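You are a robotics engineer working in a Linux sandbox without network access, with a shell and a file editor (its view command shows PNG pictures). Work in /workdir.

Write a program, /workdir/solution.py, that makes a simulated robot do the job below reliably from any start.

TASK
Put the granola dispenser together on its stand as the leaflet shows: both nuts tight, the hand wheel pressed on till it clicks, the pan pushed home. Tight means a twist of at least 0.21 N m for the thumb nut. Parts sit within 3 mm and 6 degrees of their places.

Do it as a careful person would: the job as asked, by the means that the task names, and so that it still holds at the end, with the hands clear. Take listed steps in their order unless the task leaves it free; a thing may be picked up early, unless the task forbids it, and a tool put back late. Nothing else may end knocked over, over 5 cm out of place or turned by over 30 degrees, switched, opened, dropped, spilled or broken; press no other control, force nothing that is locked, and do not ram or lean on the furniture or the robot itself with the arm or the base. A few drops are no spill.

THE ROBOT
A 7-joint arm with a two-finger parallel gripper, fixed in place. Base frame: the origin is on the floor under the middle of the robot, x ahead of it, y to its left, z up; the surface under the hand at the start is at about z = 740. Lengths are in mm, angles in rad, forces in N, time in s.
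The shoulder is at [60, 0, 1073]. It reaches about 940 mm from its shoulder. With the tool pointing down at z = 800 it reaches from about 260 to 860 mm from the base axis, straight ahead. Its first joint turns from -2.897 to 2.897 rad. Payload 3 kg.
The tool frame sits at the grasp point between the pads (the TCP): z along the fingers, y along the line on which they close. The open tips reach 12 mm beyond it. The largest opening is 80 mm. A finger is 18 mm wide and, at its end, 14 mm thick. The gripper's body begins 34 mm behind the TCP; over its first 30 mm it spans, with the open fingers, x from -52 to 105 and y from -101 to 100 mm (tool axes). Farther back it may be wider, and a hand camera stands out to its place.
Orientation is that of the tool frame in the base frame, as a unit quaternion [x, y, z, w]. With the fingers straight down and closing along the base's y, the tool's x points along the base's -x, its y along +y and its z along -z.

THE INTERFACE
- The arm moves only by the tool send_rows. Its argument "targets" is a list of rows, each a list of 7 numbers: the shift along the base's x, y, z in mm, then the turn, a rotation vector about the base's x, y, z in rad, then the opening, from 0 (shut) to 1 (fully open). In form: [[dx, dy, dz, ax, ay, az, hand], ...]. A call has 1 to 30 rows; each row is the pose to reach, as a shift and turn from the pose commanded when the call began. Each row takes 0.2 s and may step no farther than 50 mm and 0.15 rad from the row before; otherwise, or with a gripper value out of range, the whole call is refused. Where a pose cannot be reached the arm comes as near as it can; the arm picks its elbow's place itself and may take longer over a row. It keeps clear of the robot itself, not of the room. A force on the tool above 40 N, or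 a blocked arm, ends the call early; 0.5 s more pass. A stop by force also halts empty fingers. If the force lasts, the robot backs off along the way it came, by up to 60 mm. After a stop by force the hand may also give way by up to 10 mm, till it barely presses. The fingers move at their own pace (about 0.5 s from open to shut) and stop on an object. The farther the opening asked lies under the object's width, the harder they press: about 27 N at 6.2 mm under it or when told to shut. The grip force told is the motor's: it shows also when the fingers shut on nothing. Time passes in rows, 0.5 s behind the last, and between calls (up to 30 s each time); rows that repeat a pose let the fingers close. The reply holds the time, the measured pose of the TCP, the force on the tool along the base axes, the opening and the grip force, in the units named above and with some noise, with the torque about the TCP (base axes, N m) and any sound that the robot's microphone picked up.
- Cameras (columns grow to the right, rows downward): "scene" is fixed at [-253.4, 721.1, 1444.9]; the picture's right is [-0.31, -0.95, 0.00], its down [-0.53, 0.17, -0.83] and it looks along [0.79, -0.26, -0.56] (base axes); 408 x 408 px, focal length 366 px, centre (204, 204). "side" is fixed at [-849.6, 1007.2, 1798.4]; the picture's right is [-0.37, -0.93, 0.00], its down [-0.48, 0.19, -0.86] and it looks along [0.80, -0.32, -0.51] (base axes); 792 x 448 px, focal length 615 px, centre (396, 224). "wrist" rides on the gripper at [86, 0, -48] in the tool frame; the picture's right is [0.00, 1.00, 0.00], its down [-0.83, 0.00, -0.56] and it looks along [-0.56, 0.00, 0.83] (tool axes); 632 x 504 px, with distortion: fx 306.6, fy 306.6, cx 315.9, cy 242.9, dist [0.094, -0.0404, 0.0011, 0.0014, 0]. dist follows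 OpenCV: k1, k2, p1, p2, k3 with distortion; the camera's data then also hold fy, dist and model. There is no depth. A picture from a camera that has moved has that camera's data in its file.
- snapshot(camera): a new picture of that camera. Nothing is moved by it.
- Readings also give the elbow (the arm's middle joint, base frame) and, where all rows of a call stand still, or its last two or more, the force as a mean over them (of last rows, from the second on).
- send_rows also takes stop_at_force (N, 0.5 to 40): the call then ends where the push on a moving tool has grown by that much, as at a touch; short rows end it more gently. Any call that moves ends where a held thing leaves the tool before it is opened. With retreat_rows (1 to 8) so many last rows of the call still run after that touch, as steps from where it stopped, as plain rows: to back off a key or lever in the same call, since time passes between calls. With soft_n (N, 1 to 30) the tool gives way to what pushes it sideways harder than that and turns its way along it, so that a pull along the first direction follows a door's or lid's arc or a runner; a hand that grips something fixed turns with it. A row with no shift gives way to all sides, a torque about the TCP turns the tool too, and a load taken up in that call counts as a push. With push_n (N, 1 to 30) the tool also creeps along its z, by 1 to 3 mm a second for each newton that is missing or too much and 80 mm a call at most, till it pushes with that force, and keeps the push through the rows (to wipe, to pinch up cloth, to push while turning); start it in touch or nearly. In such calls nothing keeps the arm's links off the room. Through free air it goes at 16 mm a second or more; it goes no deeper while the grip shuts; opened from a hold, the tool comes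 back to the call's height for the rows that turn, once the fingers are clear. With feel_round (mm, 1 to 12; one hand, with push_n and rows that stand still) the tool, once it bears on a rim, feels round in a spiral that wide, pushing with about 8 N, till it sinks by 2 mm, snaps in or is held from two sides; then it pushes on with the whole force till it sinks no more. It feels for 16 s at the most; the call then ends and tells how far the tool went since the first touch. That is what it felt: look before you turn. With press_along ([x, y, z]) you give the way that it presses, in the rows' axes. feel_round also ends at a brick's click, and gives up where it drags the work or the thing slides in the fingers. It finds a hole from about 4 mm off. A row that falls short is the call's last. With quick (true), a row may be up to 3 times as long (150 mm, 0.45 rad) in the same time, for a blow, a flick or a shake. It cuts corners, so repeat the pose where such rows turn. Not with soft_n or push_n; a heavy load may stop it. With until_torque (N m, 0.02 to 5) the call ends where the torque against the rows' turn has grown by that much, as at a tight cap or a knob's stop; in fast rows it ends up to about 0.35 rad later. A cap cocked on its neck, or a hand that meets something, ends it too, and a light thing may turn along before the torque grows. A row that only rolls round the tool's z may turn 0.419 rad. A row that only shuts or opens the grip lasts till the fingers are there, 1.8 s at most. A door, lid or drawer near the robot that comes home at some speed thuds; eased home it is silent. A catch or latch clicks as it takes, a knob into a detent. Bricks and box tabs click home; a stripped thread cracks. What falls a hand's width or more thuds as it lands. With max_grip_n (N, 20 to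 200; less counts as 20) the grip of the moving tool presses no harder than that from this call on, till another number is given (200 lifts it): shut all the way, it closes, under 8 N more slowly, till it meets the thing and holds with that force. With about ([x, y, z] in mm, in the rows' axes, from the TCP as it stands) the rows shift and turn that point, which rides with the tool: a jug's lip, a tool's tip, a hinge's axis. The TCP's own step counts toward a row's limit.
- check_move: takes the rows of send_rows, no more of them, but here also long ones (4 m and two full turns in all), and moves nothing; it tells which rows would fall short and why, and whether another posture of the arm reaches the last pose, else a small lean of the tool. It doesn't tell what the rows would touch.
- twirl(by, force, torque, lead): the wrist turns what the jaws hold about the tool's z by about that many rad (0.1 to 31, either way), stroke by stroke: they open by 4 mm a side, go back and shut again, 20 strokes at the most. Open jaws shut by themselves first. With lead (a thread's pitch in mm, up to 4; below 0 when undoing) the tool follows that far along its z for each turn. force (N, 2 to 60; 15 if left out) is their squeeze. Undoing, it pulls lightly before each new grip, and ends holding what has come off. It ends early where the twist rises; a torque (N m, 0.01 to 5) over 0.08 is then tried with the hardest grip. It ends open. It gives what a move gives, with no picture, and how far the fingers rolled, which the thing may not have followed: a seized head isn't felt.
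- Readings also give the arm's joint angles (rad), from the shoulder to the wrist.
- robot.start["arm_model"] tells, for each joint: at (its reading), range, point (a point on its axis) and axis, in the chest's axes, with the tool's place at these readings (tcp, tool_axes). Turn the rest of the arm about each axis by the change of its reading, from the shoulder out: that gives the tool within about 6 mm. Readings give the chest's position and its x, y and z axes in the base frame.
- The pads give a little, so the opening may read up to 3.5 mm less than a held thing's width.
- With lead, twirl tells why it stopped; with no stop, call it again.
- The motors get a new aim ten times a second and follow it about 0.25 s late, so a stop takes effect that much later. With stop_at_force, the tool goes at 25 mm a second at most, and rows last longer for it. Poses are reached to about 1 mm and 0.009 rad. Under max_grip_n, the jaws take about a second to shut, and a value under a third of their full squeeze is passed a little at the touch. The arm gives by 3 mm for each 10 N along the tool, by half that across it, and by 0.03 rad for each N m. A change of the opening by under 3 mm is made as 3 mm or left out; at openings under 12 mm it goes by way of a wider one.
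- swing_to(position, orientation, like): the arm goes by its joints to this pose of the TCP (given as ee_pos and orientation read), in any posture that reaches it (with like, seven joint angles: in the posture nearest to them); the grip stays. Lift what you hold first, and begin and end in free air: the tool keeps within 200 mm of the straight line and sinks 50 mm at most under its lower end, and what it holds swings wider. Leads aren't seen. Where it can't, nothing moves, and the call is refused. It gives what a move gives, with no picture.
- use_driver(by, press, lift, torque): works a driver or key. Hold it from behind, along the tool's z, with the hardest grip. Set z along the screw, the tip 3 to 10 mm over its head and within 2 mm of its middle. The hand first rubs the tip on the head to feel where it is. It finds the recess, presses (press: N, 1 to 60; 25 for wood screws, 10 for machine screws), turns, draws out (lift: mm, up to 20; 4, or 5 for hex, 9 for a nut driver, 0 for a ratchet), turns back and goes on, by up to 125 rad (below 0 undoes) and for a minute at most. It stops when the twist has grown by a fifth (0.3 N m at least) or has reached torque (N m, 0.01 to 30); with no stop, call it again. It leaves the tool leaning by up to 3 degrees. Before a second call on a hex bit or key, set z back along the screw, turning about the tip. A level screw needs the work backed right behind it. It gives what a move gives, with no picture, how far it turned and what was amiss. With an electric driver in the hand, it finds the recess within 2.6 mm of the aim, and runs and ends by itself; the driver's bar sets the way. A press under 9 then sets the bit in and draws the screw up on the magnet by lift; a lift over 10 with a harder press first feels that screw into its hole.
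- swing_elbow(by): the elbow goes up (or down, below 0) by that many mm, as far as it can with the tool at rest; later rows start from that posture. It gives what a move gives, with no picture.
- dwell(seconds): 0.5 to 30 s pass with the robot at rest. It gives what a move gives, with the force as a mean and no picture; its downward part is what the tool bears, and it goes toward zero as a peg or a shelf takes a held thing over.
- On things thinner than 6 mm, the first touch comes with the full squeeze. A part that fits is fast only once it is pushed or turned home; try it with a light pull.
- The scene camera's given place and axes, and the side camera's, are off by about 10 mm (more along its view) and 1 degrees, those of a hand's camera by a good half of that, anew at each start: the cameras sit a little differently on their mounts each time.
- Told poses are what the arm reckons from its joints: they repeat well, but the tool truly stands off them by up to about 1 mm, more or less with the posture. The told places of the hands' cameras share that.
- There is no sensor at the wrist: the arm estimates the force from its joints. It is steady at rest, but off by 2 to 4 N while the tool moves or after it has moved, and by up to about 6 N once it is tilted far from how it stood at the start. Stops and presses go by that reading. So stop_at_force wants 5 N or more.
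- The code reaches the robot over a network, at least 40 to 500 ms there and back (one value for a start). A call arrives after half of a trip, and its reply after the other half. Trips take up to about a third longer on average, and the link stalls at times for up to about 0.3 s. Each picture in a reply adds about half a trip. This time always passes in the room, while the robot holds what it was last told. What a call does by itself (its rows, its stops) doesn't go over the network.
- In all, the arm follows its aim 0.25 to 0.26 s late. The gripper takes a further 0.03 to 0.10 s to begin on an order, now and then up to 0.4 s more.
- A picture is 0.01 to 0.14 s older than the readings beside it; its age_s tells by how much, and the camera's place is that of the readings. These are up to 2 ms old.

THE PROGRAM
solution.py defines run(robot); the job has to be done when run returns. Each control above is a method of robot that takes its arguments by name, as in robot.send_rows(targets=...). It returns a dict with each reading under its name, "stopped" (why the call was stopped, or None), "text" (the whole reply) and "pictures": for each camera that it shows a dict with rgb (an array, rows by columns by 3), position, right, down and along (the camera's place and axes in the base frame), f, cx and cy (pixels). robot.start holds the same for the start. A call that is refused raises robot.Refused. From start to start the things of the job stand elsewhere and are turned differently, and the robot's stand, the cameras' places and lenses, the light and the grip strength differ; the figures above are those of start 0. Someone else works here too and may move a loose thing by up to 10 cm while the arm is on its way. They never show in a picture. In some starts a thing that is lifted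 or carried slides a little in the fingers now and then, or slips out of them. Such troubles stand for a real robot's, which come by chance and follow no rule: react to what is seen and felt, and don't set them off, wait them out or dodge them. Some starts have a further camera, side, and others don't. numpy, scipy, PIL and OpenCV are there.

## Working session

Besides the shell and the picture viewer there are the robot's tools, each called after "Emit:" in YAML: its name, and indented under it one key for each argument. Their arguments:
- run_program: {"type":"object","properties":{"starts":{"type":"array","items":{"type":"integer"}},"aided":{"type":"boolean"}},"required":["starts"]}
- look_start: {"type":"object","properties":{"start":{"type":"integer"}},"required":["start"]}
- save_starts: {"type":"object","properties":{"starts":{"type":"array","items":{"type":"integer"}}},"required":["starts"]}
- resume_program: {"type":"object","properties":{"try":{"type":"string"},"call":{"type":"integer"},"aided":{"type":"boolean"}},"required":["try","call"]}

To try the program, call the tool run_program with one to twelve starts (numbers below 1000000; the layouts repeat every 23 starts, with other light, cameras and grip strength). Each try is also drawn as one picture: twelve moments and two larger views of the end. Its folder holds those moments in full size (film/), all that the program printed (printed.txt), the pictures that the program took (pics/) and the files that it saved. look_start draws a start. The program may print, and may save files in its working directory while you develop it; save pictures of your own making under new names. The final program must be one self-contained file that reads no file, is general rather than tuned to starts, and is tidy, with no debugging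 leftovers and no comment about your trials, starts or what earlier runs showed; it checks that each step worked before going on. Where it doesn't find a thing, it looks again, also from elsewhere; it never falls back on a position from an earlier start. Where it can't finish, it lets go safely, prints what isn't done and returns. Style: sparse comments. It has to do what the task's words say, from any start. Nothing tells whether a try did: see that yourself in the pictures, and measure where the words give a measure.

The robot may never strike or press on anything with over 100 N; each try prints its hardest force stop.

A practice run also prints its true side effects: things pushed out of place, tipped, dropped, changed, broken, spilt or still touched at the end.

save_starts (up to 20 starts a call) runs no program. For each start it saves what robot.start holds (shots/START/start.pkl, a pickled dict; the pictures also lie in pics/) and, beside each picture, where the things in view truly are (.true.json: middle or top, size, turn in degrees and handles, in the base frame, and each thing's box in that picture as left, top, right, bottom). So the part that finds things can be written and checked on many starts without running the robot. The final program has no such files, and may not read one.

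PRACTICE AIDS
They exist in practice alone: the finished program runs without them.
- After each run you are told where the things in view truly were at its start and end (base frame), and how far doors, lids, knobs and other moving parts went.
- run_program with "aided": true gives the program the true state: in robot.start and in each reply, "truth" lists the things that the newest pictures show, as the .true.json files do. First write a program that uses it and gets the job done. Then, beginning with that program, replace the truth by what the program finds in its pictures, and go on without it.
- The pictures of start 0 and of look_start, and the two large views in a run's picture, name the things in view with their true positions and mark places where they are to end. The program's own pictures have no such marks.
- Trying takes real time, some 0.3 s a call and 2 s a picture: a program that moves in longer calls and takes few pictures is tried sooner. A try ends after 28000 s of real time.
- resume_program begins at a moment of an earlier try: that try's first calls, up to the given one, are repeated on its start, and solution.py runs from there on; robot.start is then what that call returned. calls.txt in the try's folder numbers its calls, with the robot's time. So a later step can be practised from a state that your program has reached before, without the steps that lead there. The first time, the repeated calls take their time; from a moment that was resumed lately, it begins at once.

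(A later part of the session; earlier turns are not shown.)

View /workdir/tmp/a.png

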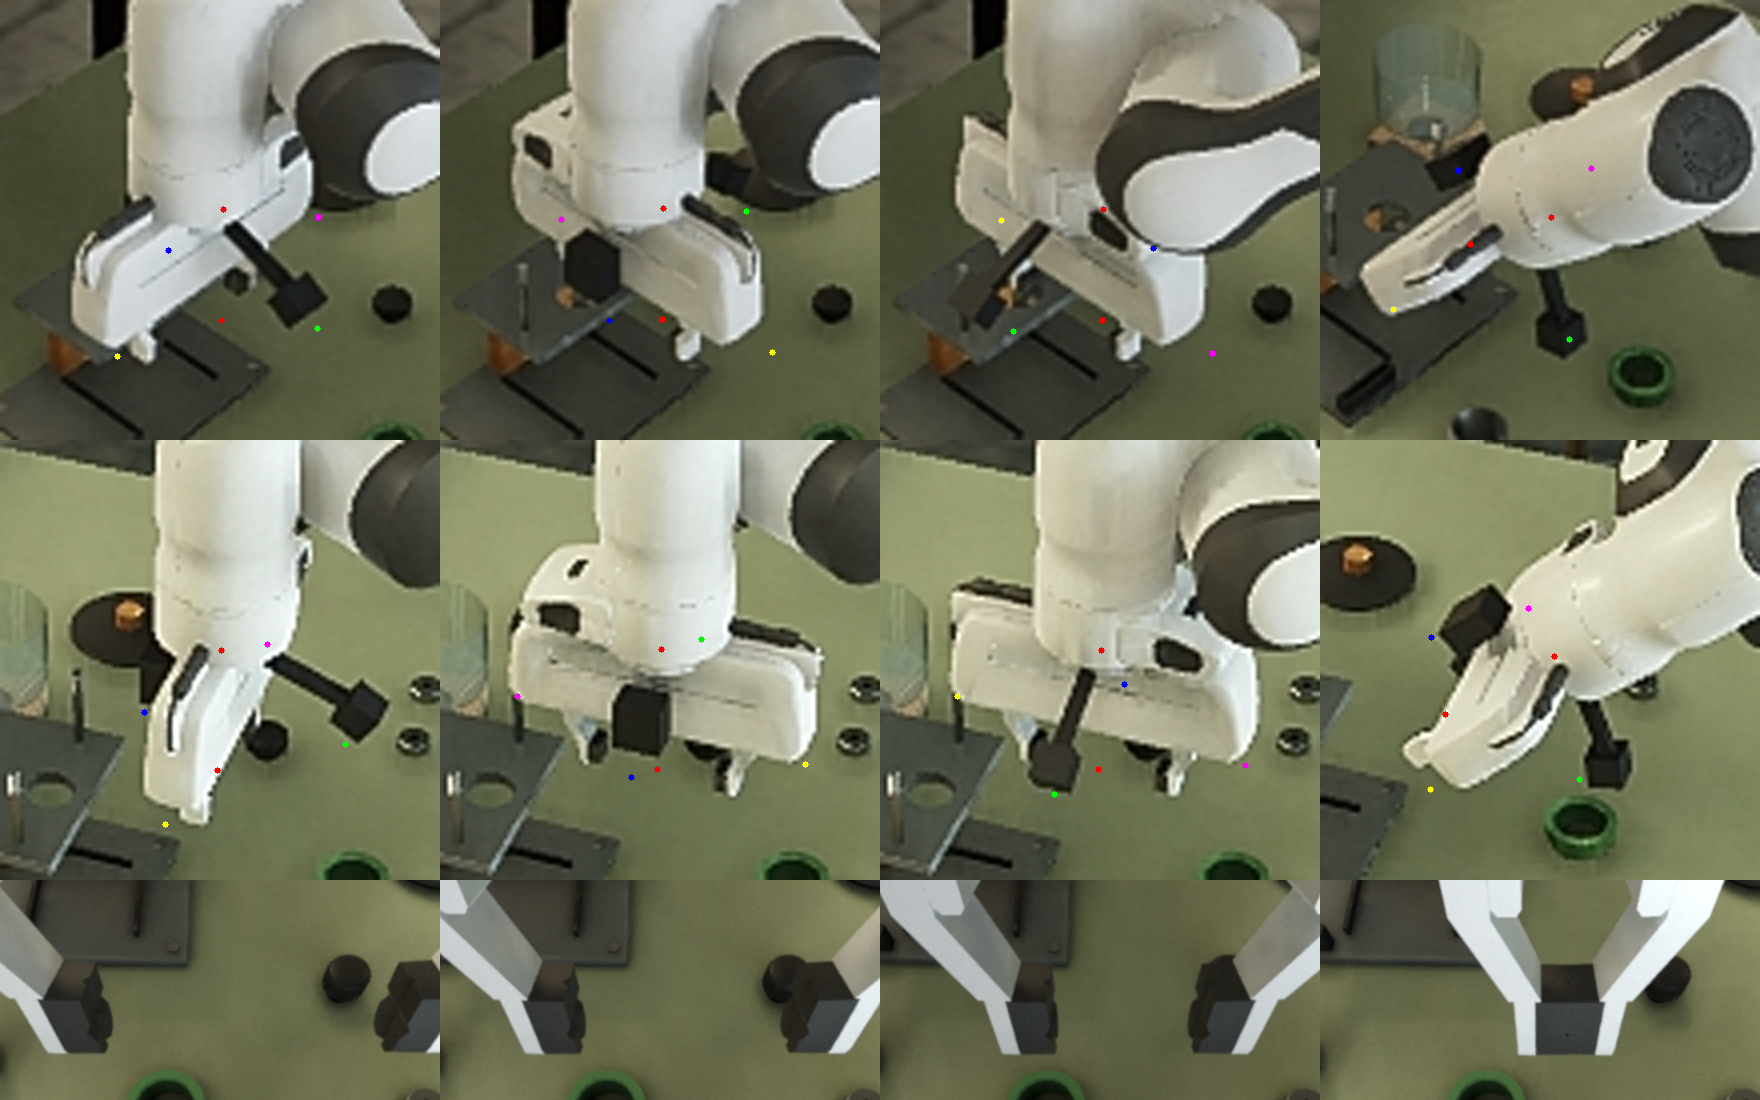

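```bash
mkdir -p /workdir/src; cd /workdir; cat > src/a_head.py <<'E'
"""Assembles the granola dispenser in the order of its leaflet. Lengths are in mm."""
import cv2
import numpy as np
from scipy import ndimage
from scipy.spatial.transform import Rotation

TABLE = 740.0
X, Y, Z = np.eye(3)


# ---------------------------------------------------------------- frames

def unit(v):
    v = np.asarray(v, float)
    return v / np.maximum(np.linalg.norm(v, axis=-1, keepdims=True), 1e-12)


def shift(x=0.0, y=0.0, z=0.0):
    T = np.eye(4)
    T[:3, 3] = x, y, z
    return T


def turn(vector):
    T = np.eye(4)
    T[:3, :3] = cv2.Rodrigues(np.asarray(vector, float))[0]
    return T


def nudge(six):
    return shift(*six[:3]) @ turn(six[3:6])


def level(x, y, z, yaw):
    return shift(x, y, z) @ turn(Z * yaw)


def inv(T):
    I = np.eye(4)
    I[:3, :3] = T[:3, :3].T
    I[:3, 3] = -T[:3, :3].T @ T[:3, 3]
    return I


def apply(T, points):
    return np.asarray(points, float) @ T[:3, :3].T + T[:3, 3]


def rotvec(T):
    return Rotation.from_matrix(T[:3, :3]).as_rotvec()


def yaw_of(T):
    return np.arctan2(T[1, 0], T[0, 0])


def wrap(angle):
    return (angle + np.pi) % (2 * np.pi) - np.pi


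def gap(A, B):
    """Distance and angle between two poses."""
    return np.linalg.norm(A[:3, 3] - B[:3, 3]), np.linalg.norm(rotvec(inv(A) @ B))
E
cat > src/b_solid.py <<'E'


# ---------------------------------------------------------------- solids

def line_points(a, b, step):
    n = max(1, int(np.linalg.norm(b - a) / step + 0.37))
    points = a + (np.arange(n)[:, None] + 0.5) / n * (b - a)
    return points, np.tile(unit(b - a), (n, 1))


def circle_points(r, z, step):
    n = max(12, int(2 * np.pi * r / step))
    a = np.arange(n) * 2 * np.pi / n
    return np.c_[r * np.cos(a), r * np.sin(a), np.full(n, z)], np.c_[-np.sin(a), np.cos(a), np.zeros(n)]


class Box:
    drawn = False

    def __init__(self, xs, ys, zs, colour, frame=np.eye(4)):
        self.lo, self.hi = np.sort(np.array([xs, ys, zs], float)).T
        self.colour, self.frame, self.lines = colour, frame, {}

    def edges(self, eye, step):
        if step not in self.lines:
            self.lines[step] = []
            for k in range(3):
                for u in (self.lo, self.hi):
                    for v in (self.lo, self.hi):
                        a = self.lo.copy()
                        a[k - 1], a[k - 2] = u[k - 1], v[k - 2]
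                        b = a.copy()
                        b[k] = self.hi[k]
                        self.lines[step].append(line_points(a, b, step))
        return self.lines[step]

    def cast(self, eye, rays):
        rays = np.where(np.abs(rays) < 1e-9, 1e-9, rays)
        a, b = (self.lo - eye) / rays, (self.hi - eye) / rays
        near = np.minimum(a, b)
        t = near.max(1)
        t[(t > np.maximum(a, b).min(1)) | (t < 0)] = np.inf
        return t, np.eye(3)[near.argmax(1)]

    def distance(self, points):
        out = np.maximum(self.lo - points, points - self.hi)
        return np.linalg.norm(np.maximum(out, 0), axis=1) + np.minimum(out.max(1), 0)


class Lathe:
    """A profile of (radius, z) turned about z."""
    drawn = False

    def __init__(self, profile, colour, frame=np.eye(4)):
        self.profile, self.colour, self.frame = np.array(profile, float), colour, frame
        self.lo = np.array([-1, -1, 0]) * self.profile[:, 0].max() + Z * self.profile[:, 1].min()
        self.hi = np.array([1, 1, 0]) * self.profile[:, 0].max() + Z * self.profile[:, 1].max()

    def segments(self):
        return zip(self.profile[:-1], self.profile[1:])

    def edges(self, eye, step):
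        found = [circle_points(r, z, step) for r, z in self.profile if r > 0]
        for (r0, z0), (r1, z1) in self.segments():
            if abs(z1 - z0) > 2:
                c = (r0 + (r1 - r0) / (z1 - z0) * (eye[2] - z0)) / max(np.hypot(*eye[:2]), 1e-6)
                for side in (-1, 1) if abs(c) < 1 else ():
                    a = np.arctan2(eye[1], eye[0]) + side * np.arccos(c)
                    out = np.array([np.cos(a), np.sin(a), 0])
                    found.append(line_points(out * r0 + Z * z0, out * r1 + Z * z1, step))
        return found

    def cast(self, eye, rays):
        best, normal = np.full(len(rays), np.inf), np.zeros((len(rays), 3))
        with np.errstate(all='ignore'):
            for (r0, z0), (r1, z1) in self.segments():
                if abs(z1 - z0) < 0.1:
                    roots = [(z0 - eye[2]) / rays[:, 2]]
                else:
                    slope = (r1 - r0) / (z1 - z0)
                    r = r0 + slope * (eye[2] - z0)
                    a = rays[:, 0] ** 2 + rays[:, 1] ** 2 - (slope * rays[:, 2]) ** 2
                    b = rays[:, :2] @ eye[:2] - r * slope * rays[:, 2]
                    root = np.sqrt(b * b - a * (eye[:2] @ eye[:2] - r * r))
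                    roots = [(-b - root) / a, (-b + root) / a]
                for t in roots:
                    p = eye + t[:, None] * rays
                    r = np.hypot(p[:, 0], p[:, 1])
                    if len(roots) == 1:
                        hit = (r - r0) * (r - r1) <= 0
                    else:
                        hit = (p[:, 2] - z0) * (p[:, 2] - z1) <= 0
                    hit &= (t > 0) & (t < best)
                    best[hit] = t[hit]
                    normal[hit] = unit(np.c_[p[hit, :2] / r[hit, None] * (z1 - z0), np.full(hit.sum(), r0 - r1)])
        return best, normal

    def distance(self, points):
        p = np.c_[np.hypot(points[:, 0], points[:, 1]), points[:, 2]]
        best, inside = np.full(len(p), np.inf), np.zeros(len(p), bool)
        for a, b in self.segments():
            t = np.clip((p - a) @ (b - a) / ((b - a) @ (b - a)), 0, 1)
            best = np.minimum(best, np.linalg.norm(p - a - t[:, None] * (b - a), axis=1))
            if a[1] != b[1]:
                r = a[0] + (p[:, 1] - a[1]) * (b[0] - a[0]) / (b[1] - a[1])
                inside ^= ((a[1] > p[:, 1]) != (b[1] > p[:, 1])) & (p[:, 0] < r)
        return np.where(inside, -best, best)


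class Hole:
    """The rim of a bore: an edge that hides nothing."""
    drawn = True

    def __init__(self, x, y, z, r):
        self.r, self.frame = r, shift(x, y, z)

    def edges(self, eye, step):
        return [circle_points(self.r, 0, step)]


def rod(r, z0, z1, colour, frame=np.eye(4)):
    return Lathe([(0, z0), (r, z0), (r, z1), (0, z1)], colour, frame)


def walls(xs, ys, zs, thick, colour):
    return [Box((xs[0], xs[0] + thick), ys, zs, colour), Box((xs[1] - thick, xs[1]), ys, zs, colour),
            Box(xs, (ys[0], ys[0] + thick), zs, colour), Box(xs, (ys[1] - thick, ys[1]), zs, colour)]


def cast(things, eye, rays):
    """Depth, normal and colour where the rays first meet one of the (solids, pose) pairs."""
    depth, normal = np.full(len(rays), np.inf), np.zeros((len(rays), 3))
    colour = np.full(len(rays), 'table', dtype='U8')
    for solids, T in things:
        for solid in solids:
            if solid.drawn:
                continue
            F = T @ solid.frame
            to_middle = apply(F, (solid.lo + solid.hi) / 2) - eye
            near = np.flatnonzero(to_middle @ to_middle - (rays @ to_middle) ** 2
                                  < np.sum((solid.hi - solid.lo) ** 2) / 4 + 1)
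            if len(near):
                t, n = solid.cast(apply(inv(F), eye), rays[near] @ F[:3, :3])
                hit = t < depth[near]
                depth[near[hit]], normal[near[hit]], colour[near[hit]] = t[hit], n[hit] @ F[:3, :3].T, solid.colour
    return depth, normal, colour


def edge_points(solids, eye, step):
    points, tangents, drawn = [], [], []
    for solid in solids:
        for p, t in solid.edges(apply(inv(solid.frame), eye), step):
            points.append(apply(solid.frame, p))
            tangents.append(t @ solid.frame[:3, :3].T)
            drawn.append(np.full(len(p), solid.drawn))
    return np.vstack(points), np.vstack(tangents), np.concatenate(drawn)


def visible_edges(solids, eye, step, others=()):
    """Points and tangents of the edges seen from the eye; all in the frame of the solids."""
    points, tangents, drawn = edge_points(solids, eye, step)
    own, n = [(solids, np.eye(4))], len(points)
    reach = np.linalg.norm(points - eye, axis=1)
    across = unit(np.cross(tangents, points - eye))
    rays = unit(np.vstack([points, points + 0.3 * across, points - 0.3 * across]) - eye)
    depth, normal, _ = cast(own, eye, rays)
    depth, normal = np.minimum(depth, 1e5).reshape(3, n), normal.reshape(3, n, 3)
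    sharp = (np.abs(depth[1] - depth[2]) > 3) | (np.abs(np.sum(normal[1] * normal[2], 1)) < 0.85)
    keep = (depth[0] > reach - 1) & (depth[1:].min(0) > reach - 4) & (sharp | drawn)
    keep &= np.abs(np.sum(tangents * rays[:n], 1)) < 0.97
    keep = np.flatnonzero(keep)
    for side in (-1.5, 1.5) if others else ():
        hidden = cast(others, eye, unit(points[keep] + side * across[keep] - eye))[0] < reach[keep] - 2
        keep = keep[~hidden]
    return points[keep], tangents[keep], keep
E
cat > src/d_view.py <<'E'


# ---------------------------------------------------------------- pictures

def camera_pose(picture):
    T = shift(*picture['position'])
    u, _, v = np.linalg.svd(np.array([picture['right'], picture['down'], picture['along']], float).T)
    T[:3, :3] = u @ v
    return T


class View:
    """A picture of the hand camera, with the camera's told pose."""

    def __init__(self, picture, opening=80.0):
        self.rgb = picture['rgb']
        self.image = self.rgb.astype(np.float32)
        self.told, self.opening = camera_pose(picture), opening
        self.focal = np.array([picture['f'], picture.get('fy', picture['f'])])
        self.centre = np.array([picture['cx'], picture['cy']])
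        self.dist = np.array(picture.get('dist', np.zeros(5)), float)

    def project(self, points):
        """Pixels of points given in the camera's frame."""
        z = np.maximum(points[..., 2], 1.0)
        x, y = np.clip(points[..., 0] / z, -1.4, 1.4), np.clip(points[..., 1] / z, -1.2, 1.2)
        k1, k2, p1, p2, k3 = self.dist
        r2 = x * x + y * y
        radial = 1 + r2 * (k1 + r2 * (k2 + r2 * k3))
        uv = np.stack([x * radial + 2 * p1 * x * y + p2 * (r2 + 2 * x * x),
                       y * radial + p1 * (r2 + 2 * y * y) + 2 * p2 * x * y], -1)
        return uv * self.focal + self.centre - 0.5

    def inside(self, uv, margin=6):
        return np.all((uv > margin) & (uv < np.array(self.rgb.shape[1::-1]) - 1 - margin), -1)

    def normals(self, points, tangents):
        uv = self.project(points)
        along = unit(self.project(points + 0.2 * tangents) - uv)
        return uv, np.stack([-along[..., 1], along[..., 0]], -1)

    def find_edges(self, uv, normal, reach):
        """Offset along each normal to the likeliest edge, and that edge's strength."""
        s = np.arange(-reach - 3, reach + 3.1, 0.5)
        along = np.c_[normal[:, 1], -normal[:, 0]]
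        profile = 0
        for k in (-1.5, 0, 1.5):
            at = ((uv + k * along)[:, None] + s[:, None] * normal[:, None]).astype(np.float32)
            profile = profile + cv2.remap(self.image, at[..., 0], at[..., 1], cv2.INTER_CUBIC,
                                          borderMode=cv2.BORDER_REPLICATE) / 3
        slope = ndimage.gaussian_filter1d(profile, 1.3, axis=1, order=1, mode='nearest') * 2
        g = np.linalg.norm(slope, axis=2) / (profile.mean((1, 2))[:, None] + 60) * 160
        peak = (g[:, 1:-1] >= g[:, :-2]) & (g[:, 1:-1] > g[:, 2:]) & (np.abs(s[1:-1]) <= reach)
        merit = peak * np.minimum(g[:, 1:-1], 12 + 0.2 * g[:, 1:-1]) * np.exp(-(s[1:-1] / reach) ** 2 * 1.5)
        i, rows = merit.argmax(1) + 1, np.arange(len(uv))
        a, b, c = g[rows, i - 1], g[rows, i], g[rows, i + 1]
        offset = s[i] + 0.25 * np.clip((a - c) / np.minimum(a - 2 * b + c, -1e-6), -1, 1)
        return offset, np.where(merit.max(1) > 0, b, 0)
E
cat > tmp/models_p.py <<'E'
# parametric models, for measuring
exec(open('src/a_head.py').read()+open('src/b_solid.py').read()+open('src/d_view.py').read())
class D(dict):
    __getattr__=dict.get
def pm(a): return (-a,a)
def stand(d):
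    s=[Box((d.bx0,d.bx1),(d.by0,d.by1),(0,d.bz),'grey'),Box(pm(d.sx),(d.sy0,d.sy1),(d.sz0,d.sz1),'grey'),
       Box(pm(d.cx),(d.cy0,d.cy0+20),(d.bz,d.sz0),'wood'),Hole(0,0,d.sz1,d.hr)]
    for k in(-1,1):
        s+=[rod(d.str,d.sz1,d.stz,'steel',shift(k*d.stx)),Box((k*d.rx0,k*d.rx1),(d.ry0,d.cy0),(d.bz,d.rz),'black')]
    s+=[Box((d.tx0,d.tx0+d.twx),(d.ty0,d.ty1),(d.bz,d.tz),'black'),Box((d.tx1-d.twx,d.tx1),(d.ty0,d.ty1),(d.bz,d.tz),'black'),
        Box((d.tx0,d.tx1),(d.ty0,d.ty0+d.tw),(d.bz,d.tz),'black'),Box((d.tx0,d.tx1),(d.ty1-d.tw,d.ty1),(d.bz,d.tz),'black')]
    return s
def housing(d):
    s=[]
    for k in(-1,1):
        s+=[Box((k*d.ix,k*d.ox),pm(d.oy),(0,d.h),'white'),Box(pm(d.ox),(k*d.iy,k*d.oy),(0,d.nz),'white'),
            Box((d.nx,d.ox),(k*d.iy,k*d.oy),(0,d.h),'white'),Box((-d.nx,-d.ox),(k*d.iy,k*d.oy),(0,d.h),'white'),
            Box((k*(d.px-d.pw),k*(d.px+d.pw)),pm(d.pw),(0,d.ph),'white'),Box((k*d.ox,k*(d.px-d.pw)),pm(d.aw),(0,d.ah),'white'),Hole(k*d.px,0,d.ph,d.hr)]
    return s
def cover(d):
    s=[Box(pm(d.ox),pm(d.oy),(0,d.h),'white'),Lathe([(d.ro,d.h),(d.ro,d.top),(d.ri,d.top),(d.ri,d.h)],'white'),Hole(0,0,d.h,d.rh)]
    for k in(-1,1): s+=[Box((k*d.ox,k*d.ex),pm(d.ey),(0,d.ez),'white'),Hole(k*d.px,0,d.ez,d.hr)]
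    return s
def spout(d): return [Lathe([(d.rb,0),(d.r0,0),(d.r0,d.z1),(d.r1,d.z1),(d.r1,d.h),(d.ri,d.h),(d.rb,d.z1),(d.rb,0)],'steel')]
def collar(d): return [Lathe([(d.ri,0),(d.r0,0),(d.r0,d.z1),(d.r1,d.z1),(d.r1,d.h),(d.ri,d.h),(d.ri,0)],'green')]
def knob(d): return [Lathe([(0,0),(d.r0,0),(d.r0,d.z1),(d.r1,d.z1),(d.r1,d.z2),(d.r2,d.h),(0,d.h)],'black')]
def nut(d): return [Lathe([(d.ri,0),(d.r1,0),(d.r1,d.h),(d.ri,d.h),(d.ri,0)],'steel')]
def lid(d): return [Lathe([(0,0),(d.r0,0),(d.r0,d.z1),(d.r1,d.z1),(d.r1,d.z2),(d.rk,d.z3)],'black'),rod(d.rk,d.z3,d.h,'orange')]
def hopper(d): return [Lathe([(d.rn,d.z0),(d.rn,d.z1),(d.r,d.z2),(d.r,d.h)],'clear'),Hole(0,0,d.h,d.r),Box(pm(d.b),pm(d.b),(0,d.bh),'wood')]
def pan(d): return walls(pm(d.x),pm(d.y),(0,d.h),d.t,'steel')+[Box(pm(d.x),pm(d.y),(0,2),'steel'),Box(pm(d.hx),(-d.y,-d.hy),(d.hz0,d.hz1),'black')]
def tag(d): return [Box(pm(d.x),pm(d.y),(4,d.h),'yellow'),Box(pm(d.bx),pm(d.by),(0,d.bh),'wood')]
def paddle(d):
    ax=shift(0,0,d.az)@turn(X*np.pi/2)   # local z toward -y: the long end
    s=[rod(d.sr,-d.s0,d.s1,'steel',ax),rod(d.hub,-d.l,d.l,'red',ax)]
    return s+[Box(pm(d.r),pm(d.t),pm(d.l),'red',ax@turn(Z*k*np.pi/3)) for k in range(3)]
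DIM=dict(
stand=D(bx0=-120,bx1=90,by0=-78,by1=78,bz=7,sx=78,sy0=-30,sy1=72,sz0=112,sz1=120,cx=45,cy0=52,hr=20,str=4,stz=186,stx=64,rx0=46,rx1=50,ry0=-50,rz=12,tx0=-116,tx1=-58,ty0=-72,ty1=-60,tz=20,tw=3.5,twx=3.5),
housing=D(ix=26,ox=29,iy=26,oy=29,h=44,nz=35,nx=7,px=64,pw=11,ph=44,aw=4,ah=18,hr=5),
cover=D(ox=29,oy=29,h=24,ro=28,ri=24,top=40,rh=19,ex=75,ey=10,ez=6,px=64,hr=5),
spout=D(rb=16,r0=19,z1=26,r1=24,h=40,ri=20),
collar=D(ri=20,r0=23,z1=13,r1=28,h=23),
knob=D(r0=10,z1=10,r1=18,z2=24,r2=16,h=26),
nut=D(ri=4,r1=14,h=15),
lid=D(r0=48,z1=8,r1=54,z2=11,rk=11,z3=16,h=32),
hopper=D(rn=19,z0=3,z1=24,r=52,z2=50,h=115,b=42,bh=22),
pan=D(x=45,y=50,h=14,t=2,hx=15,hy=70,hz0=2,hz1=16),
tag=D(x=25,y=2,h=44,bx=33,by=16,bh=14),
paddle=D(az=21,sr=5.5,s0=31,s1=53,hub=8,l=22,r=23.5,t=1.2))
E
cat > tmp/measure.py <<'E'
import pickle,sys,os,json
exec(open('tmp/models_p.py').read())
r=np.radians
P={'A':dict(dir='runs/005_start1',stand=(644,394,r(-45)),housing=(305,485,r(-54)),cover=(356,621,r(-30)),paddle=(495,552,r(-65)),spout=(459,342,0),collar=(642,224,0),knob=(671,100,0),nut=(725,45,0),lid=(923,214,0),hopper=(830,411,r(-75)),pan=(500,705,r(45)),tag=(620,575,r(-26))),
   'B':dict(dir='runs/006_start6',stand=(707,11,r(-91)),housing=(611,345,r(-117)),cover=(732,358,r(-93)),paddle=(746,232,r(-89)),spout=(560,102,0),collar=(513,-53,0),knob=(631,-201,0),nut=(514,-246,0),lid=(797,-316,0),hopper=(867,-159,r(-80)),pan=(832,405,0),tag=(841,242,r(-87)))}
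V={'A':dict(stand='stand0 stand1 stand2',housing='housing0 housing1 housing2',cover='cover0 cover1 cover2',paddle='paddle0 paddle1 paddle2',spout='spout0 spout1 spout2',knob='knob0 knob1 knob2',nut='nut0 nut1 nut2',pan='pan0 pan1 pan2 cover0',tag='tag0 tag1 leaf5',collar='collar1 collar2'),
   'B':dict(stand='stand0 stand1 stand2 stand3 stand4 stand5 stand6 base0 base1',spout='spout0 spout1',collar='collar0 collar1 collar2',knob='knob0 knob1',lid='lid0 lid1 lid2 lid3',hopper='hopper0 hopper1 hopper2 hopper3',pan='pan0 pan2 pan3',tag='tag0 tag1 paddle0',paddle='paddle0 paddle1')}
views={}
def view(run,n):
    if (run,n) not in views: views[run,n]=View(pickle.load(open(f"{P[run]['dir']}/{n}.pkl",'rb'))['pic'])
    return views[run,n]
S={}
for run in P:
    for i in range(6): S[f'{run}.c{i}']=0.
    for n in V[run]:
        for k,v in zip('xyw',P[run][n]): S[f'{run}.{n}.{k}']=float(v)
for n,d in DIM.items():
    for k,v in d.items(): S[f'{n}.{k}']=float(v)
S0=dict(S)
if os.path.exists('tmp/state.json'): S.update(json.load(open('tmp/state.json')))
def model(n,S): return globals()[n](D({k:S[f'{n}.{k}'] for k in DIM[n]}))
def m2c(run,n,v,S): return inv(v.told@nudge([S[f'{run}.c{i}'] for i in range(6)]))@level(S[f'{run}.{n}.x'],S[f'{run}.{n}.y'],TABLE,S[f'{run}.{n}.w'])
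FING=[Box((-14,14),(k*36,k*70),(-60,14),'x') for k in(-1,1)]
MOUNT=np.eye(4);MOUNT[:3]=np.array([[0,1,0],[-.8276,0,-.5613],[-.5613,0,.8276],[86,0,-48]]).T
def solve(names,free,reaches,step=3,sig=3):
    for reach in reaches:
        keys=[k for k in S if free(k)]; idx={k:i for i,k in enumerate(keys)}
        Js,rs,ws=[],[],[];stat={}
        for n in names:
            M=model(n,S)
            Ms={k:model(n,{**S,k:S[k]+1e-4}) for k in keys if k.startswith(n+'.')}
            for run in V:
                for vn in V[run].get(n,'').split():
                    v=view(run,vn);T=m2c(run,n,v,S);eye=inv(T)[:3,3]
                    p,t,keep=visible_edges(M,eye,step,[(FING,inv(T)@inv(MOUNT))])
                    nall=len(edge_points(M,eye,step)[0])
                    uv,nr=v.normals(apply(T,p),t@T[:3,:3].T); ok=v.inside(uv); p,uv,nr,keep=p[ok],uv[ok],nr[ok],keep[ok]
                    if len(p)<5: continue
                    off,g=v.find_edges(uv,nr,reach)
                    J=np.zeros((len(p),len(keys)))
                    for k in keys:
                        if k in Ms:
                            q=edge_points(Ms[k],eye,step)[0]
                            if len(q)!=nall: continue
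                            u=v.project(apply(T,q[keep]))
                        elif k.startswith(run+'.c') and len(k)==4 or k.startswith(f'{run}.{n}.'): u=v.project(apply(m2c(run,n,v,{**S,k:S[k]+1e-4}),p))
                        else: continue
                        J[:,idx[k]]=np.sum((u-uv)*nr,1)/1e-4
                    Js.append(J);rs.append(off);ws.append(np.clip((g-1.5)/6,0,1))
                    stat.setdefault(n,[]).append(round(float(np.mean((np.abs(off)<0.8)&(g>2.5))),2))
        J,res,w=np.vstack(Js),np.concatenate(rs),np.concatenate(ws)
        pr=np.array([ (1/5 if k[-1] in '012' else 1/0.012) if len(k)==4 and k[1:3]=='.c' else (1/0.1 if k.endswith('.w') else 1/sig) for k in keys])
        d0=np.array([S0[k]-S[k] for k in keys]);dx=np.zeros(len(keys))
        for it in range(8):
            W=w/(1+((res-J@dx)/(reach/4))**2)
            dx=np.linalg.solve(J.T@(J*W[:,None])+np.diag(pr**2),J.T@(W*res)+pr**2*d0)
        for k,d in zip(keys,dx): S[k]+=d
    return stat
def draw(items,h=110,sc=2,cols=4,out='tmp/a.png'):
    ims=[]
    for run,n,vn in items:
        v=view(run,vn);T=m2c(run,n,v,S);p,t,_=visible_edges(model(n,S),inv(T)[:3,3],2.5)
        uv=v.project(apply(T,p)); c=np.clip((uv.min(0)+uv.max(0))/2,h,[632-h,504-h]).astype(int)
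        im=cv2.resize(v.rgb[c[1]-h:c[1]+h,c[0]-h:c[0]+h,::-1],None,fx=sc,fy=sc,interpolation=cv2.INTER_CUBIC)
        for u in (uv-c+h+0.5)*sc: im[int(np.clip(u[1],0,len(im)-1)),int(np.clip(u[0],0,len(im)-1))]=(255,0,255); cv2.circle(im,(int(u[0]),int(u[1])),1,(255,0,255),-1)
        ims.append(im[::-1,::-1].copy())
    while len(ims)%cols: ims.append(ims[0]*0)
    cv2.imwrite(out,np.vstack([np.hstack(ims[i:i+cols]) for i in range(0,len(ims),cols)]))
def save(): json.dump(S,open('tmp/state.json','w'))
def show(names):
    for run in V: print(run,[round(S[f'{run}.c{i}'],4) for i in range(6)],{n:[round(S[f'{run}.{n}.x'],1),round(S[f'{run}.{n}.y'],1),round(float(np.degrees(S[f'{run}.{n}.w'])),1)] for n in names if n in V[run]})
    for n in names: print(n,{k:round(float(S[f'{n}.{k}']),2) for k in DIM[n]})
cal=lambda k: len(k)==4 and k[1:3]=='.c'
E
cat > tmp/m1.py <<'E'
exec(open('tmp/measure.py').read())
N=['housing','cover','spout','collar','knob','nut','lid']
print(solve(N,lambda k:cal(k),[12,10,8,6,4]))
print(solve(N,lambda k:cal(k) or any(n+'.' in k for n in N),[6,5,4,3,3,2,2]))
show(N);save()
draw([('A','housing','housing0'),('A','cover','cover0'),('A','stand','stand1'),('B','stand','stand4'),('B','stand','base0'),('B','stand','stand0')],h=150,cols=3)
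E
time python3 tmp/m1.py 2>&1 | sed 's/np.float64//g'
```

```text
{'housing': [0.55, 0.57, 0.46], 'cover': [0.38, 0.51, 0.54], 'spout': [0.54, 0.49, 0.35, 0.24, 0.18], 'collar': [0.41, 0.56, 0.33, 0.22, 0.22], 'knob': [0.34, 0.43, 0.36, 0.2, 0.18], 'nut': [0.67, 0.5, 0.47], 'lid': [0.21, 0.33, 0.25, 0.26]}
{'housing': [0.79, 0.81, 0.83], 'cover': [0.86, 0.92, 0.84], 'spout': [0.81, 0.87, 0.88, 0.3, 0.22], 'collar': [0.8, 0.71, 0.31, 0.24, 0.29], 'knob': [0.85, 0.76, 0.78, 0.32, 0.32], 'nut': [0.89, 0.89, 0.89], 'lid': [0.74, 0.58, 0.67, 0.77]}
A [(5.5626), (-2.3496), (-8.3418), (-0.0021), (-0.022), (-0.0061)] {'housing': [(304.4), (484.9), -53.5], 'cover': [(355.2), (620.6), -30.0], 'spout': [(458.2), (342.1), 0.0], 'collar': [(640.3), (222.8), -0.0], 'knob': [(670.9), (99.7), 0.0], 'nut': [(724.7), (45.4), -0.0]}
B [(4.9407), (2.1989), (-5.2071), (-0.0148), (0.0097), (0.0032)] {'spout': [(558.5), (104.8), -0.0], 'collar': [(515.1), (-49.6), 0.0], 'knob': [(635.8), (-201.6), -0.0], 'lid': [(797.5), (-315.3), 0.0]}
housing {'ix': 25.61, 'ox': 28.88, 'iy': 25.09, 'oy': 28.38, 'h': 43.21, 'nz': 29.77, 'nx': 6.65, 'px': 62.85, 'pw': 10.06, 'ph': 43.16, 'aw': 3.88, 'ah': 18.76, 'hr': 4.73}
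cover {'ox': 28.75, 'oy': 28.37, 'h': 22.63, 'ro': 28.23, 'ri': 23.98, 'top': 39.16, 'rh': 18.37, 'ex': 73.53, 'ey': 9.71, 'ez': 7.49, 'px': 62.83, 'hr': 4.71}
spout {'rb': 15.45, 'r0': 20.54, 'z1': 25.44, 'r1': 23.55, 'h': 39.29, 'ri': 21.04}
collar {'ri': 20.39, 'r0': 22.51, 'z1': 13.8, 'r1': 28.01, 'h': 22.66}
knob {'r0': 11.67, 'z1': 9.73, 'r1': 17.82, 'z2': 20.72, 'r2': 15.99, 'h': 23.25}
nut {'ri': 4.16, 'r1': 13.03, 'h': 14.68}
lid {'r0': 47.5, 'z1': 7.45, 'r1': 56.16, 'z2': 7.45, 'rk': 10.55, 'z3': 11.45, 'h': 28.59}
real	0m3.439s
user	0m4.164s
sys	0m0.232s
```

View /workdir/tmp/a.png

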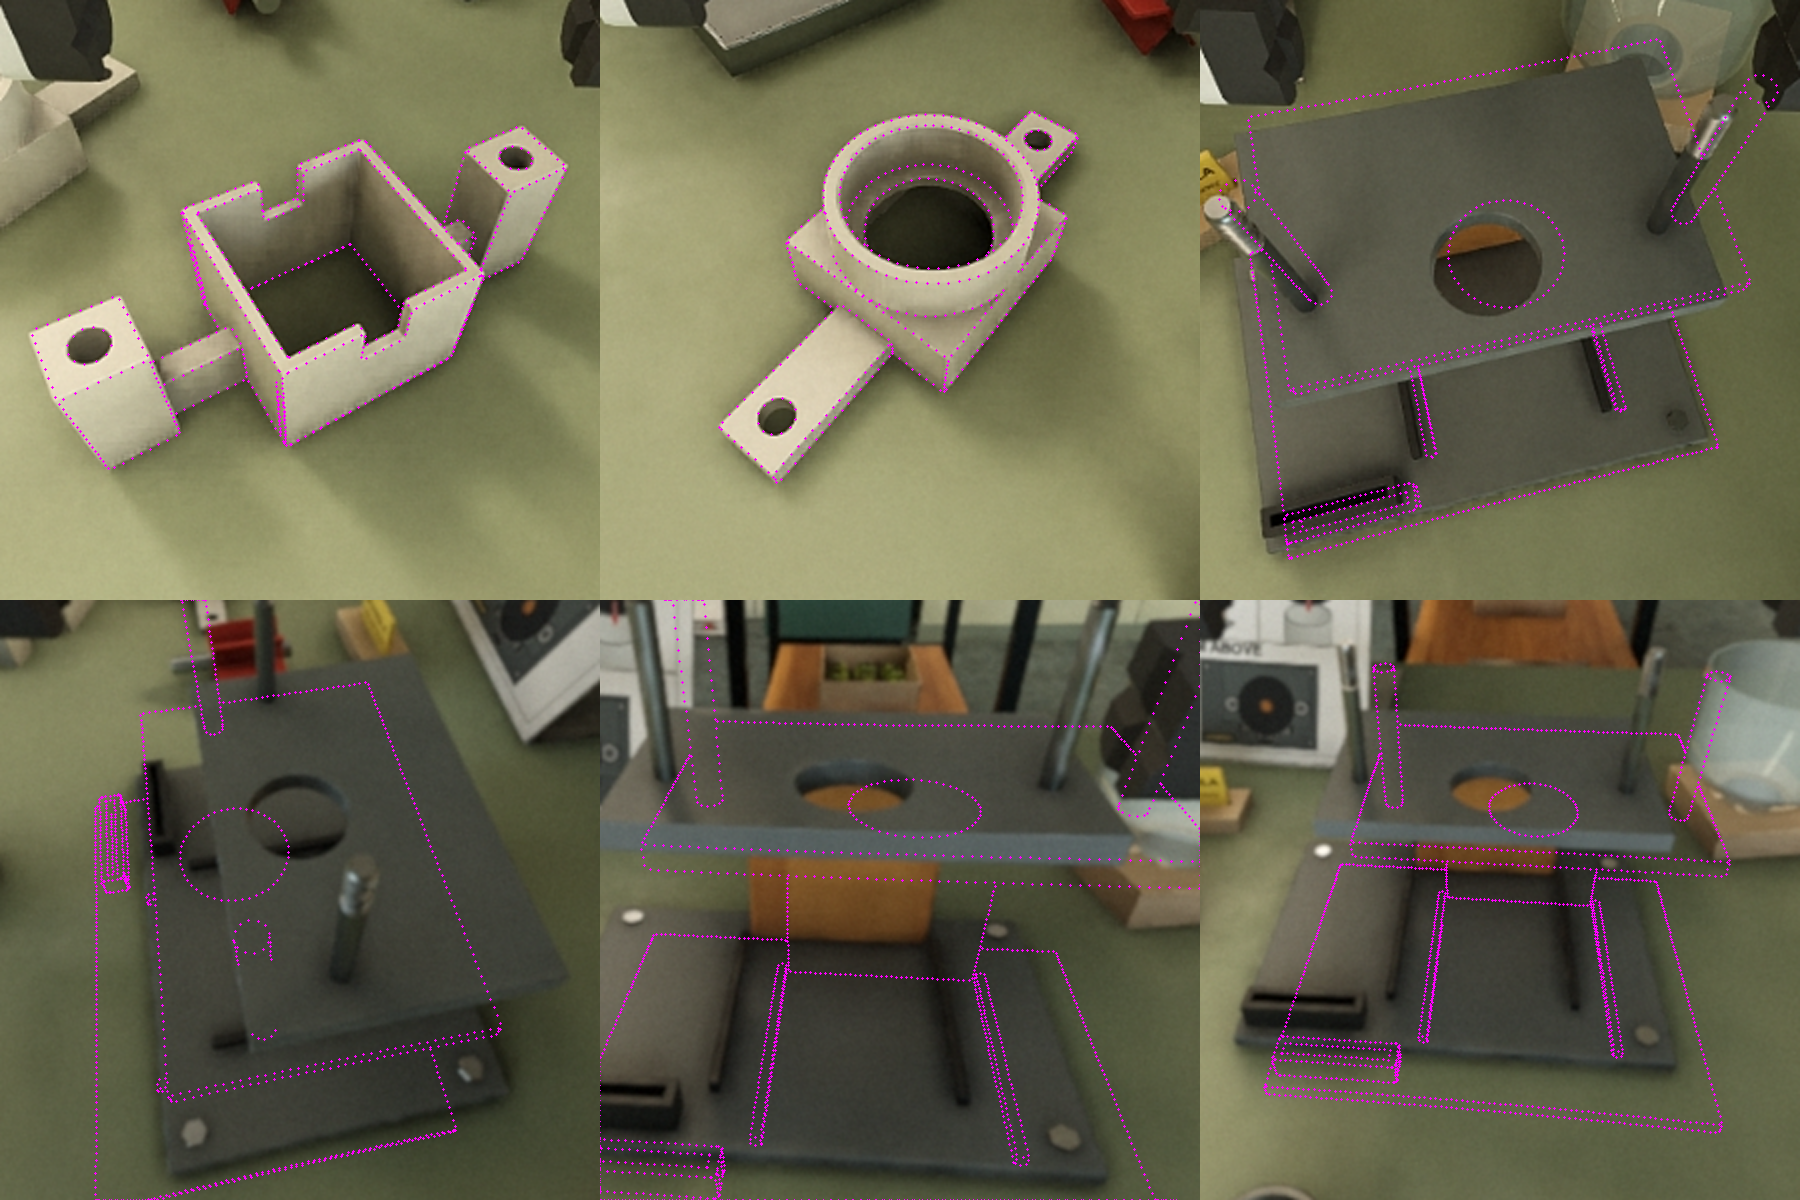

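```bash
cd /workdir; rm tmp/state.json; sed -i 's/stand=(644,394,r(-45))/stand=(638,400,r(-45.5))/; s/stand=(707,11,r(-91))/stand=(733,32,r(-91))/' tmp/measure.py
sed -i 's/nz=35,nx=7,px=64,pw=11/nz=31,nx=7,px=64.5,pw=10.5/; s/ez=6,px=64/ez=8,px=64.5/; s/sz0=112,sz1=120/sz0=110,sz1=118/' tmp/models_p.py
cat > tmp/m1.py <<'E'
exec(open('tmp/measure.py').read())
N=['housing','cover','spout','collar','knob','nut','lid']
FIX='housing.h housing.oy cover.ex cover.top cover.oy spout.h spout.r1 collar.h collar.r1 nut.h lid.h lid.r1 knob.h'.split()
S['B.c0'],S['B.c1'],S['B.c2']=5,0,0
print(solve(N,lambda k:cal(k),[20,15,12,10,8,6,4]))
print(solve(['stand'],lambda k:'.stand.' in k,[25,20,15,12,10,8,6]))
N+=['stand']
print(solve(N,lambda k:k not in FIX and (cal(k) or any(n+'.' in k for n in N)),[8,8,6,5,4,3,3,2,2]))
show(N);save()
draw([('A','stand','stand2'),('A','stand','stand0'),('A','stand','stand1'),('B','stand','stand4'),('B','stand','base0'),('B','stand','stand6')],h=150,cols=3)
E
time python3 tmp/m1.py 2>&1 | sed 's/np.float64//g'
```

```text
{'housing': [0.59, 0.61, 0.56], 'cover': [0.39, 0.57, 0.52], 'spout': [0.54, 0.57, 0.34, 0.32, 0.35], 'collar': [0.3, 0.43, 0.14, 0.46, 0.24], 'knob': [0.33, 0.45, 0.34, 0.27, 0.26], 'nut': [0.62, 0.53, 0.45], 'lid': [0.6, 0.45, 0.65, 0.6]}
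{'stand': [0.15, 0.26, 0.29, 0.35, 0.3, 0.3, 0.21, 0.27, 0.23, 0.31, 0.24, 0.27]}
{'housing': [0.78, 0.81, 0.79], 'cover': [0.85, 0.89, 0.82], 'spout': [0.82, 0.87, 0.85, 0.63, 0.78], 'collar': [0.6, 0.54, 0.39, 0.69, 0.42], 'knob': [0.65, 0.7, 0.58, 0.57, 0.55], 'nut': [0.91, 0.88, 0.89], 'lid': [0.71, 0.68, 0.73, 0.75], 'stand': [0.91, 0.83, 0.82, 0.73, 0.69, 0.71, 0.75, 0.74, 0.7, 0.7, 0.71, 0.71]}
A [(5.7788), (-2.4612), (-12.0145), (-0.0039), (-0.0225), (-0.0041)] {'housing': [(304.4), (485.0), -53.6], 'cover': [(355.2), (620.6), -30.1], 'spout': [(458.3), (342.1), -0.0], 'collar': [(640.7), (223.7), -0.0], 'knob': [(670.8), (99.7), 0.0], 'nut': [(724.8), (45.5), -0.0], 'stand': [(639.3), (399.3), -45.1]}
B [(7.0987), (6.6464), (4.2847), (-0.009), (0.0002), (0.0001)] {'spout': [(561.0), (102.0), 0.0], 'collar': [(512.5), (-53.3), -0.0], 'knob': [(631.0), (-200.6), -0.0], 'lid': [(797.9), (-315.5), 0.1], 'stand': [(735.7), (30.1), -90.1]}
housing {'ix': 26.11, 'ox': 29.4, 'iy': 25.59, 'oy': 29.0, 'h': 44.0, 'nz': 30.21, 'nx': 6.78, 'px': 64.06, 'pw': 10.28, 'ph': 43.91, 'aw': 3.98, 'ah': 18.98, 'hr': 4.83}
cover {'ox': 29.27, 'oy': 29.0, 'h': 23.13, 'ro': 28.78, 'ri': 24.43, 'top': 40.0, 'rh': 18.7, 'ex': 75.0, 'ey': 9.9, 'ez': 7.63, 'px': 64.02, 'hr': 4.81}
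spout {'rb': 15.81, 'r0': 18.57, 'z1': 26.85, 'r1': 24.0, 'h': 40.0, 'ri': 21.34}
collar {'ri': 20.84, 'r0': 22.49, 'z1': 13.86, 'r1': 28.0, 'h': 23.0}
knob {'r0': 10.65, 'z1': 9.92, 'r1': 18.23, 'z2': 21.04, 'r2': 16.09, 'h': 26.0}
nut {'ri': 4.27, 'r1': 13.34, 'h': 15.0}
lid {'r0': 46.17, 'z1': 7.7, 'r1': 54.0, 'z2': 10.92, 'rk': 10.92, 'z3': 15.54, 'h': 32.0}
stand {'bx0': -123.47, 'bx1': 94.32, 'by0': -75.39, 'by1': 77.2, 'bz': 7.55, 'sx': 79.7, 'sy0': -32.42, 'sy1': 71.71, 'sz0': 114.54, 'sz1': 114.52, 'cx': 44.17, 'cy0': 51.87, 'hr': 19.76, 'str': 3.85, 'stz': 183.16, 'stx': 63.97, 'rx0': 46.0, 'rx1': 50.81, 'ry0': -49.16, 'rz': 13.9, 'tx0': -118.58, 'tx1': -59.18, 'ty0': -68.3, 'ty1': -59.97, 'tz': 23.55, 'tw': 4.15, 'twx': 0.01}
real	0m10.598s
user	0m12.145s
sys	0m0.282s
```

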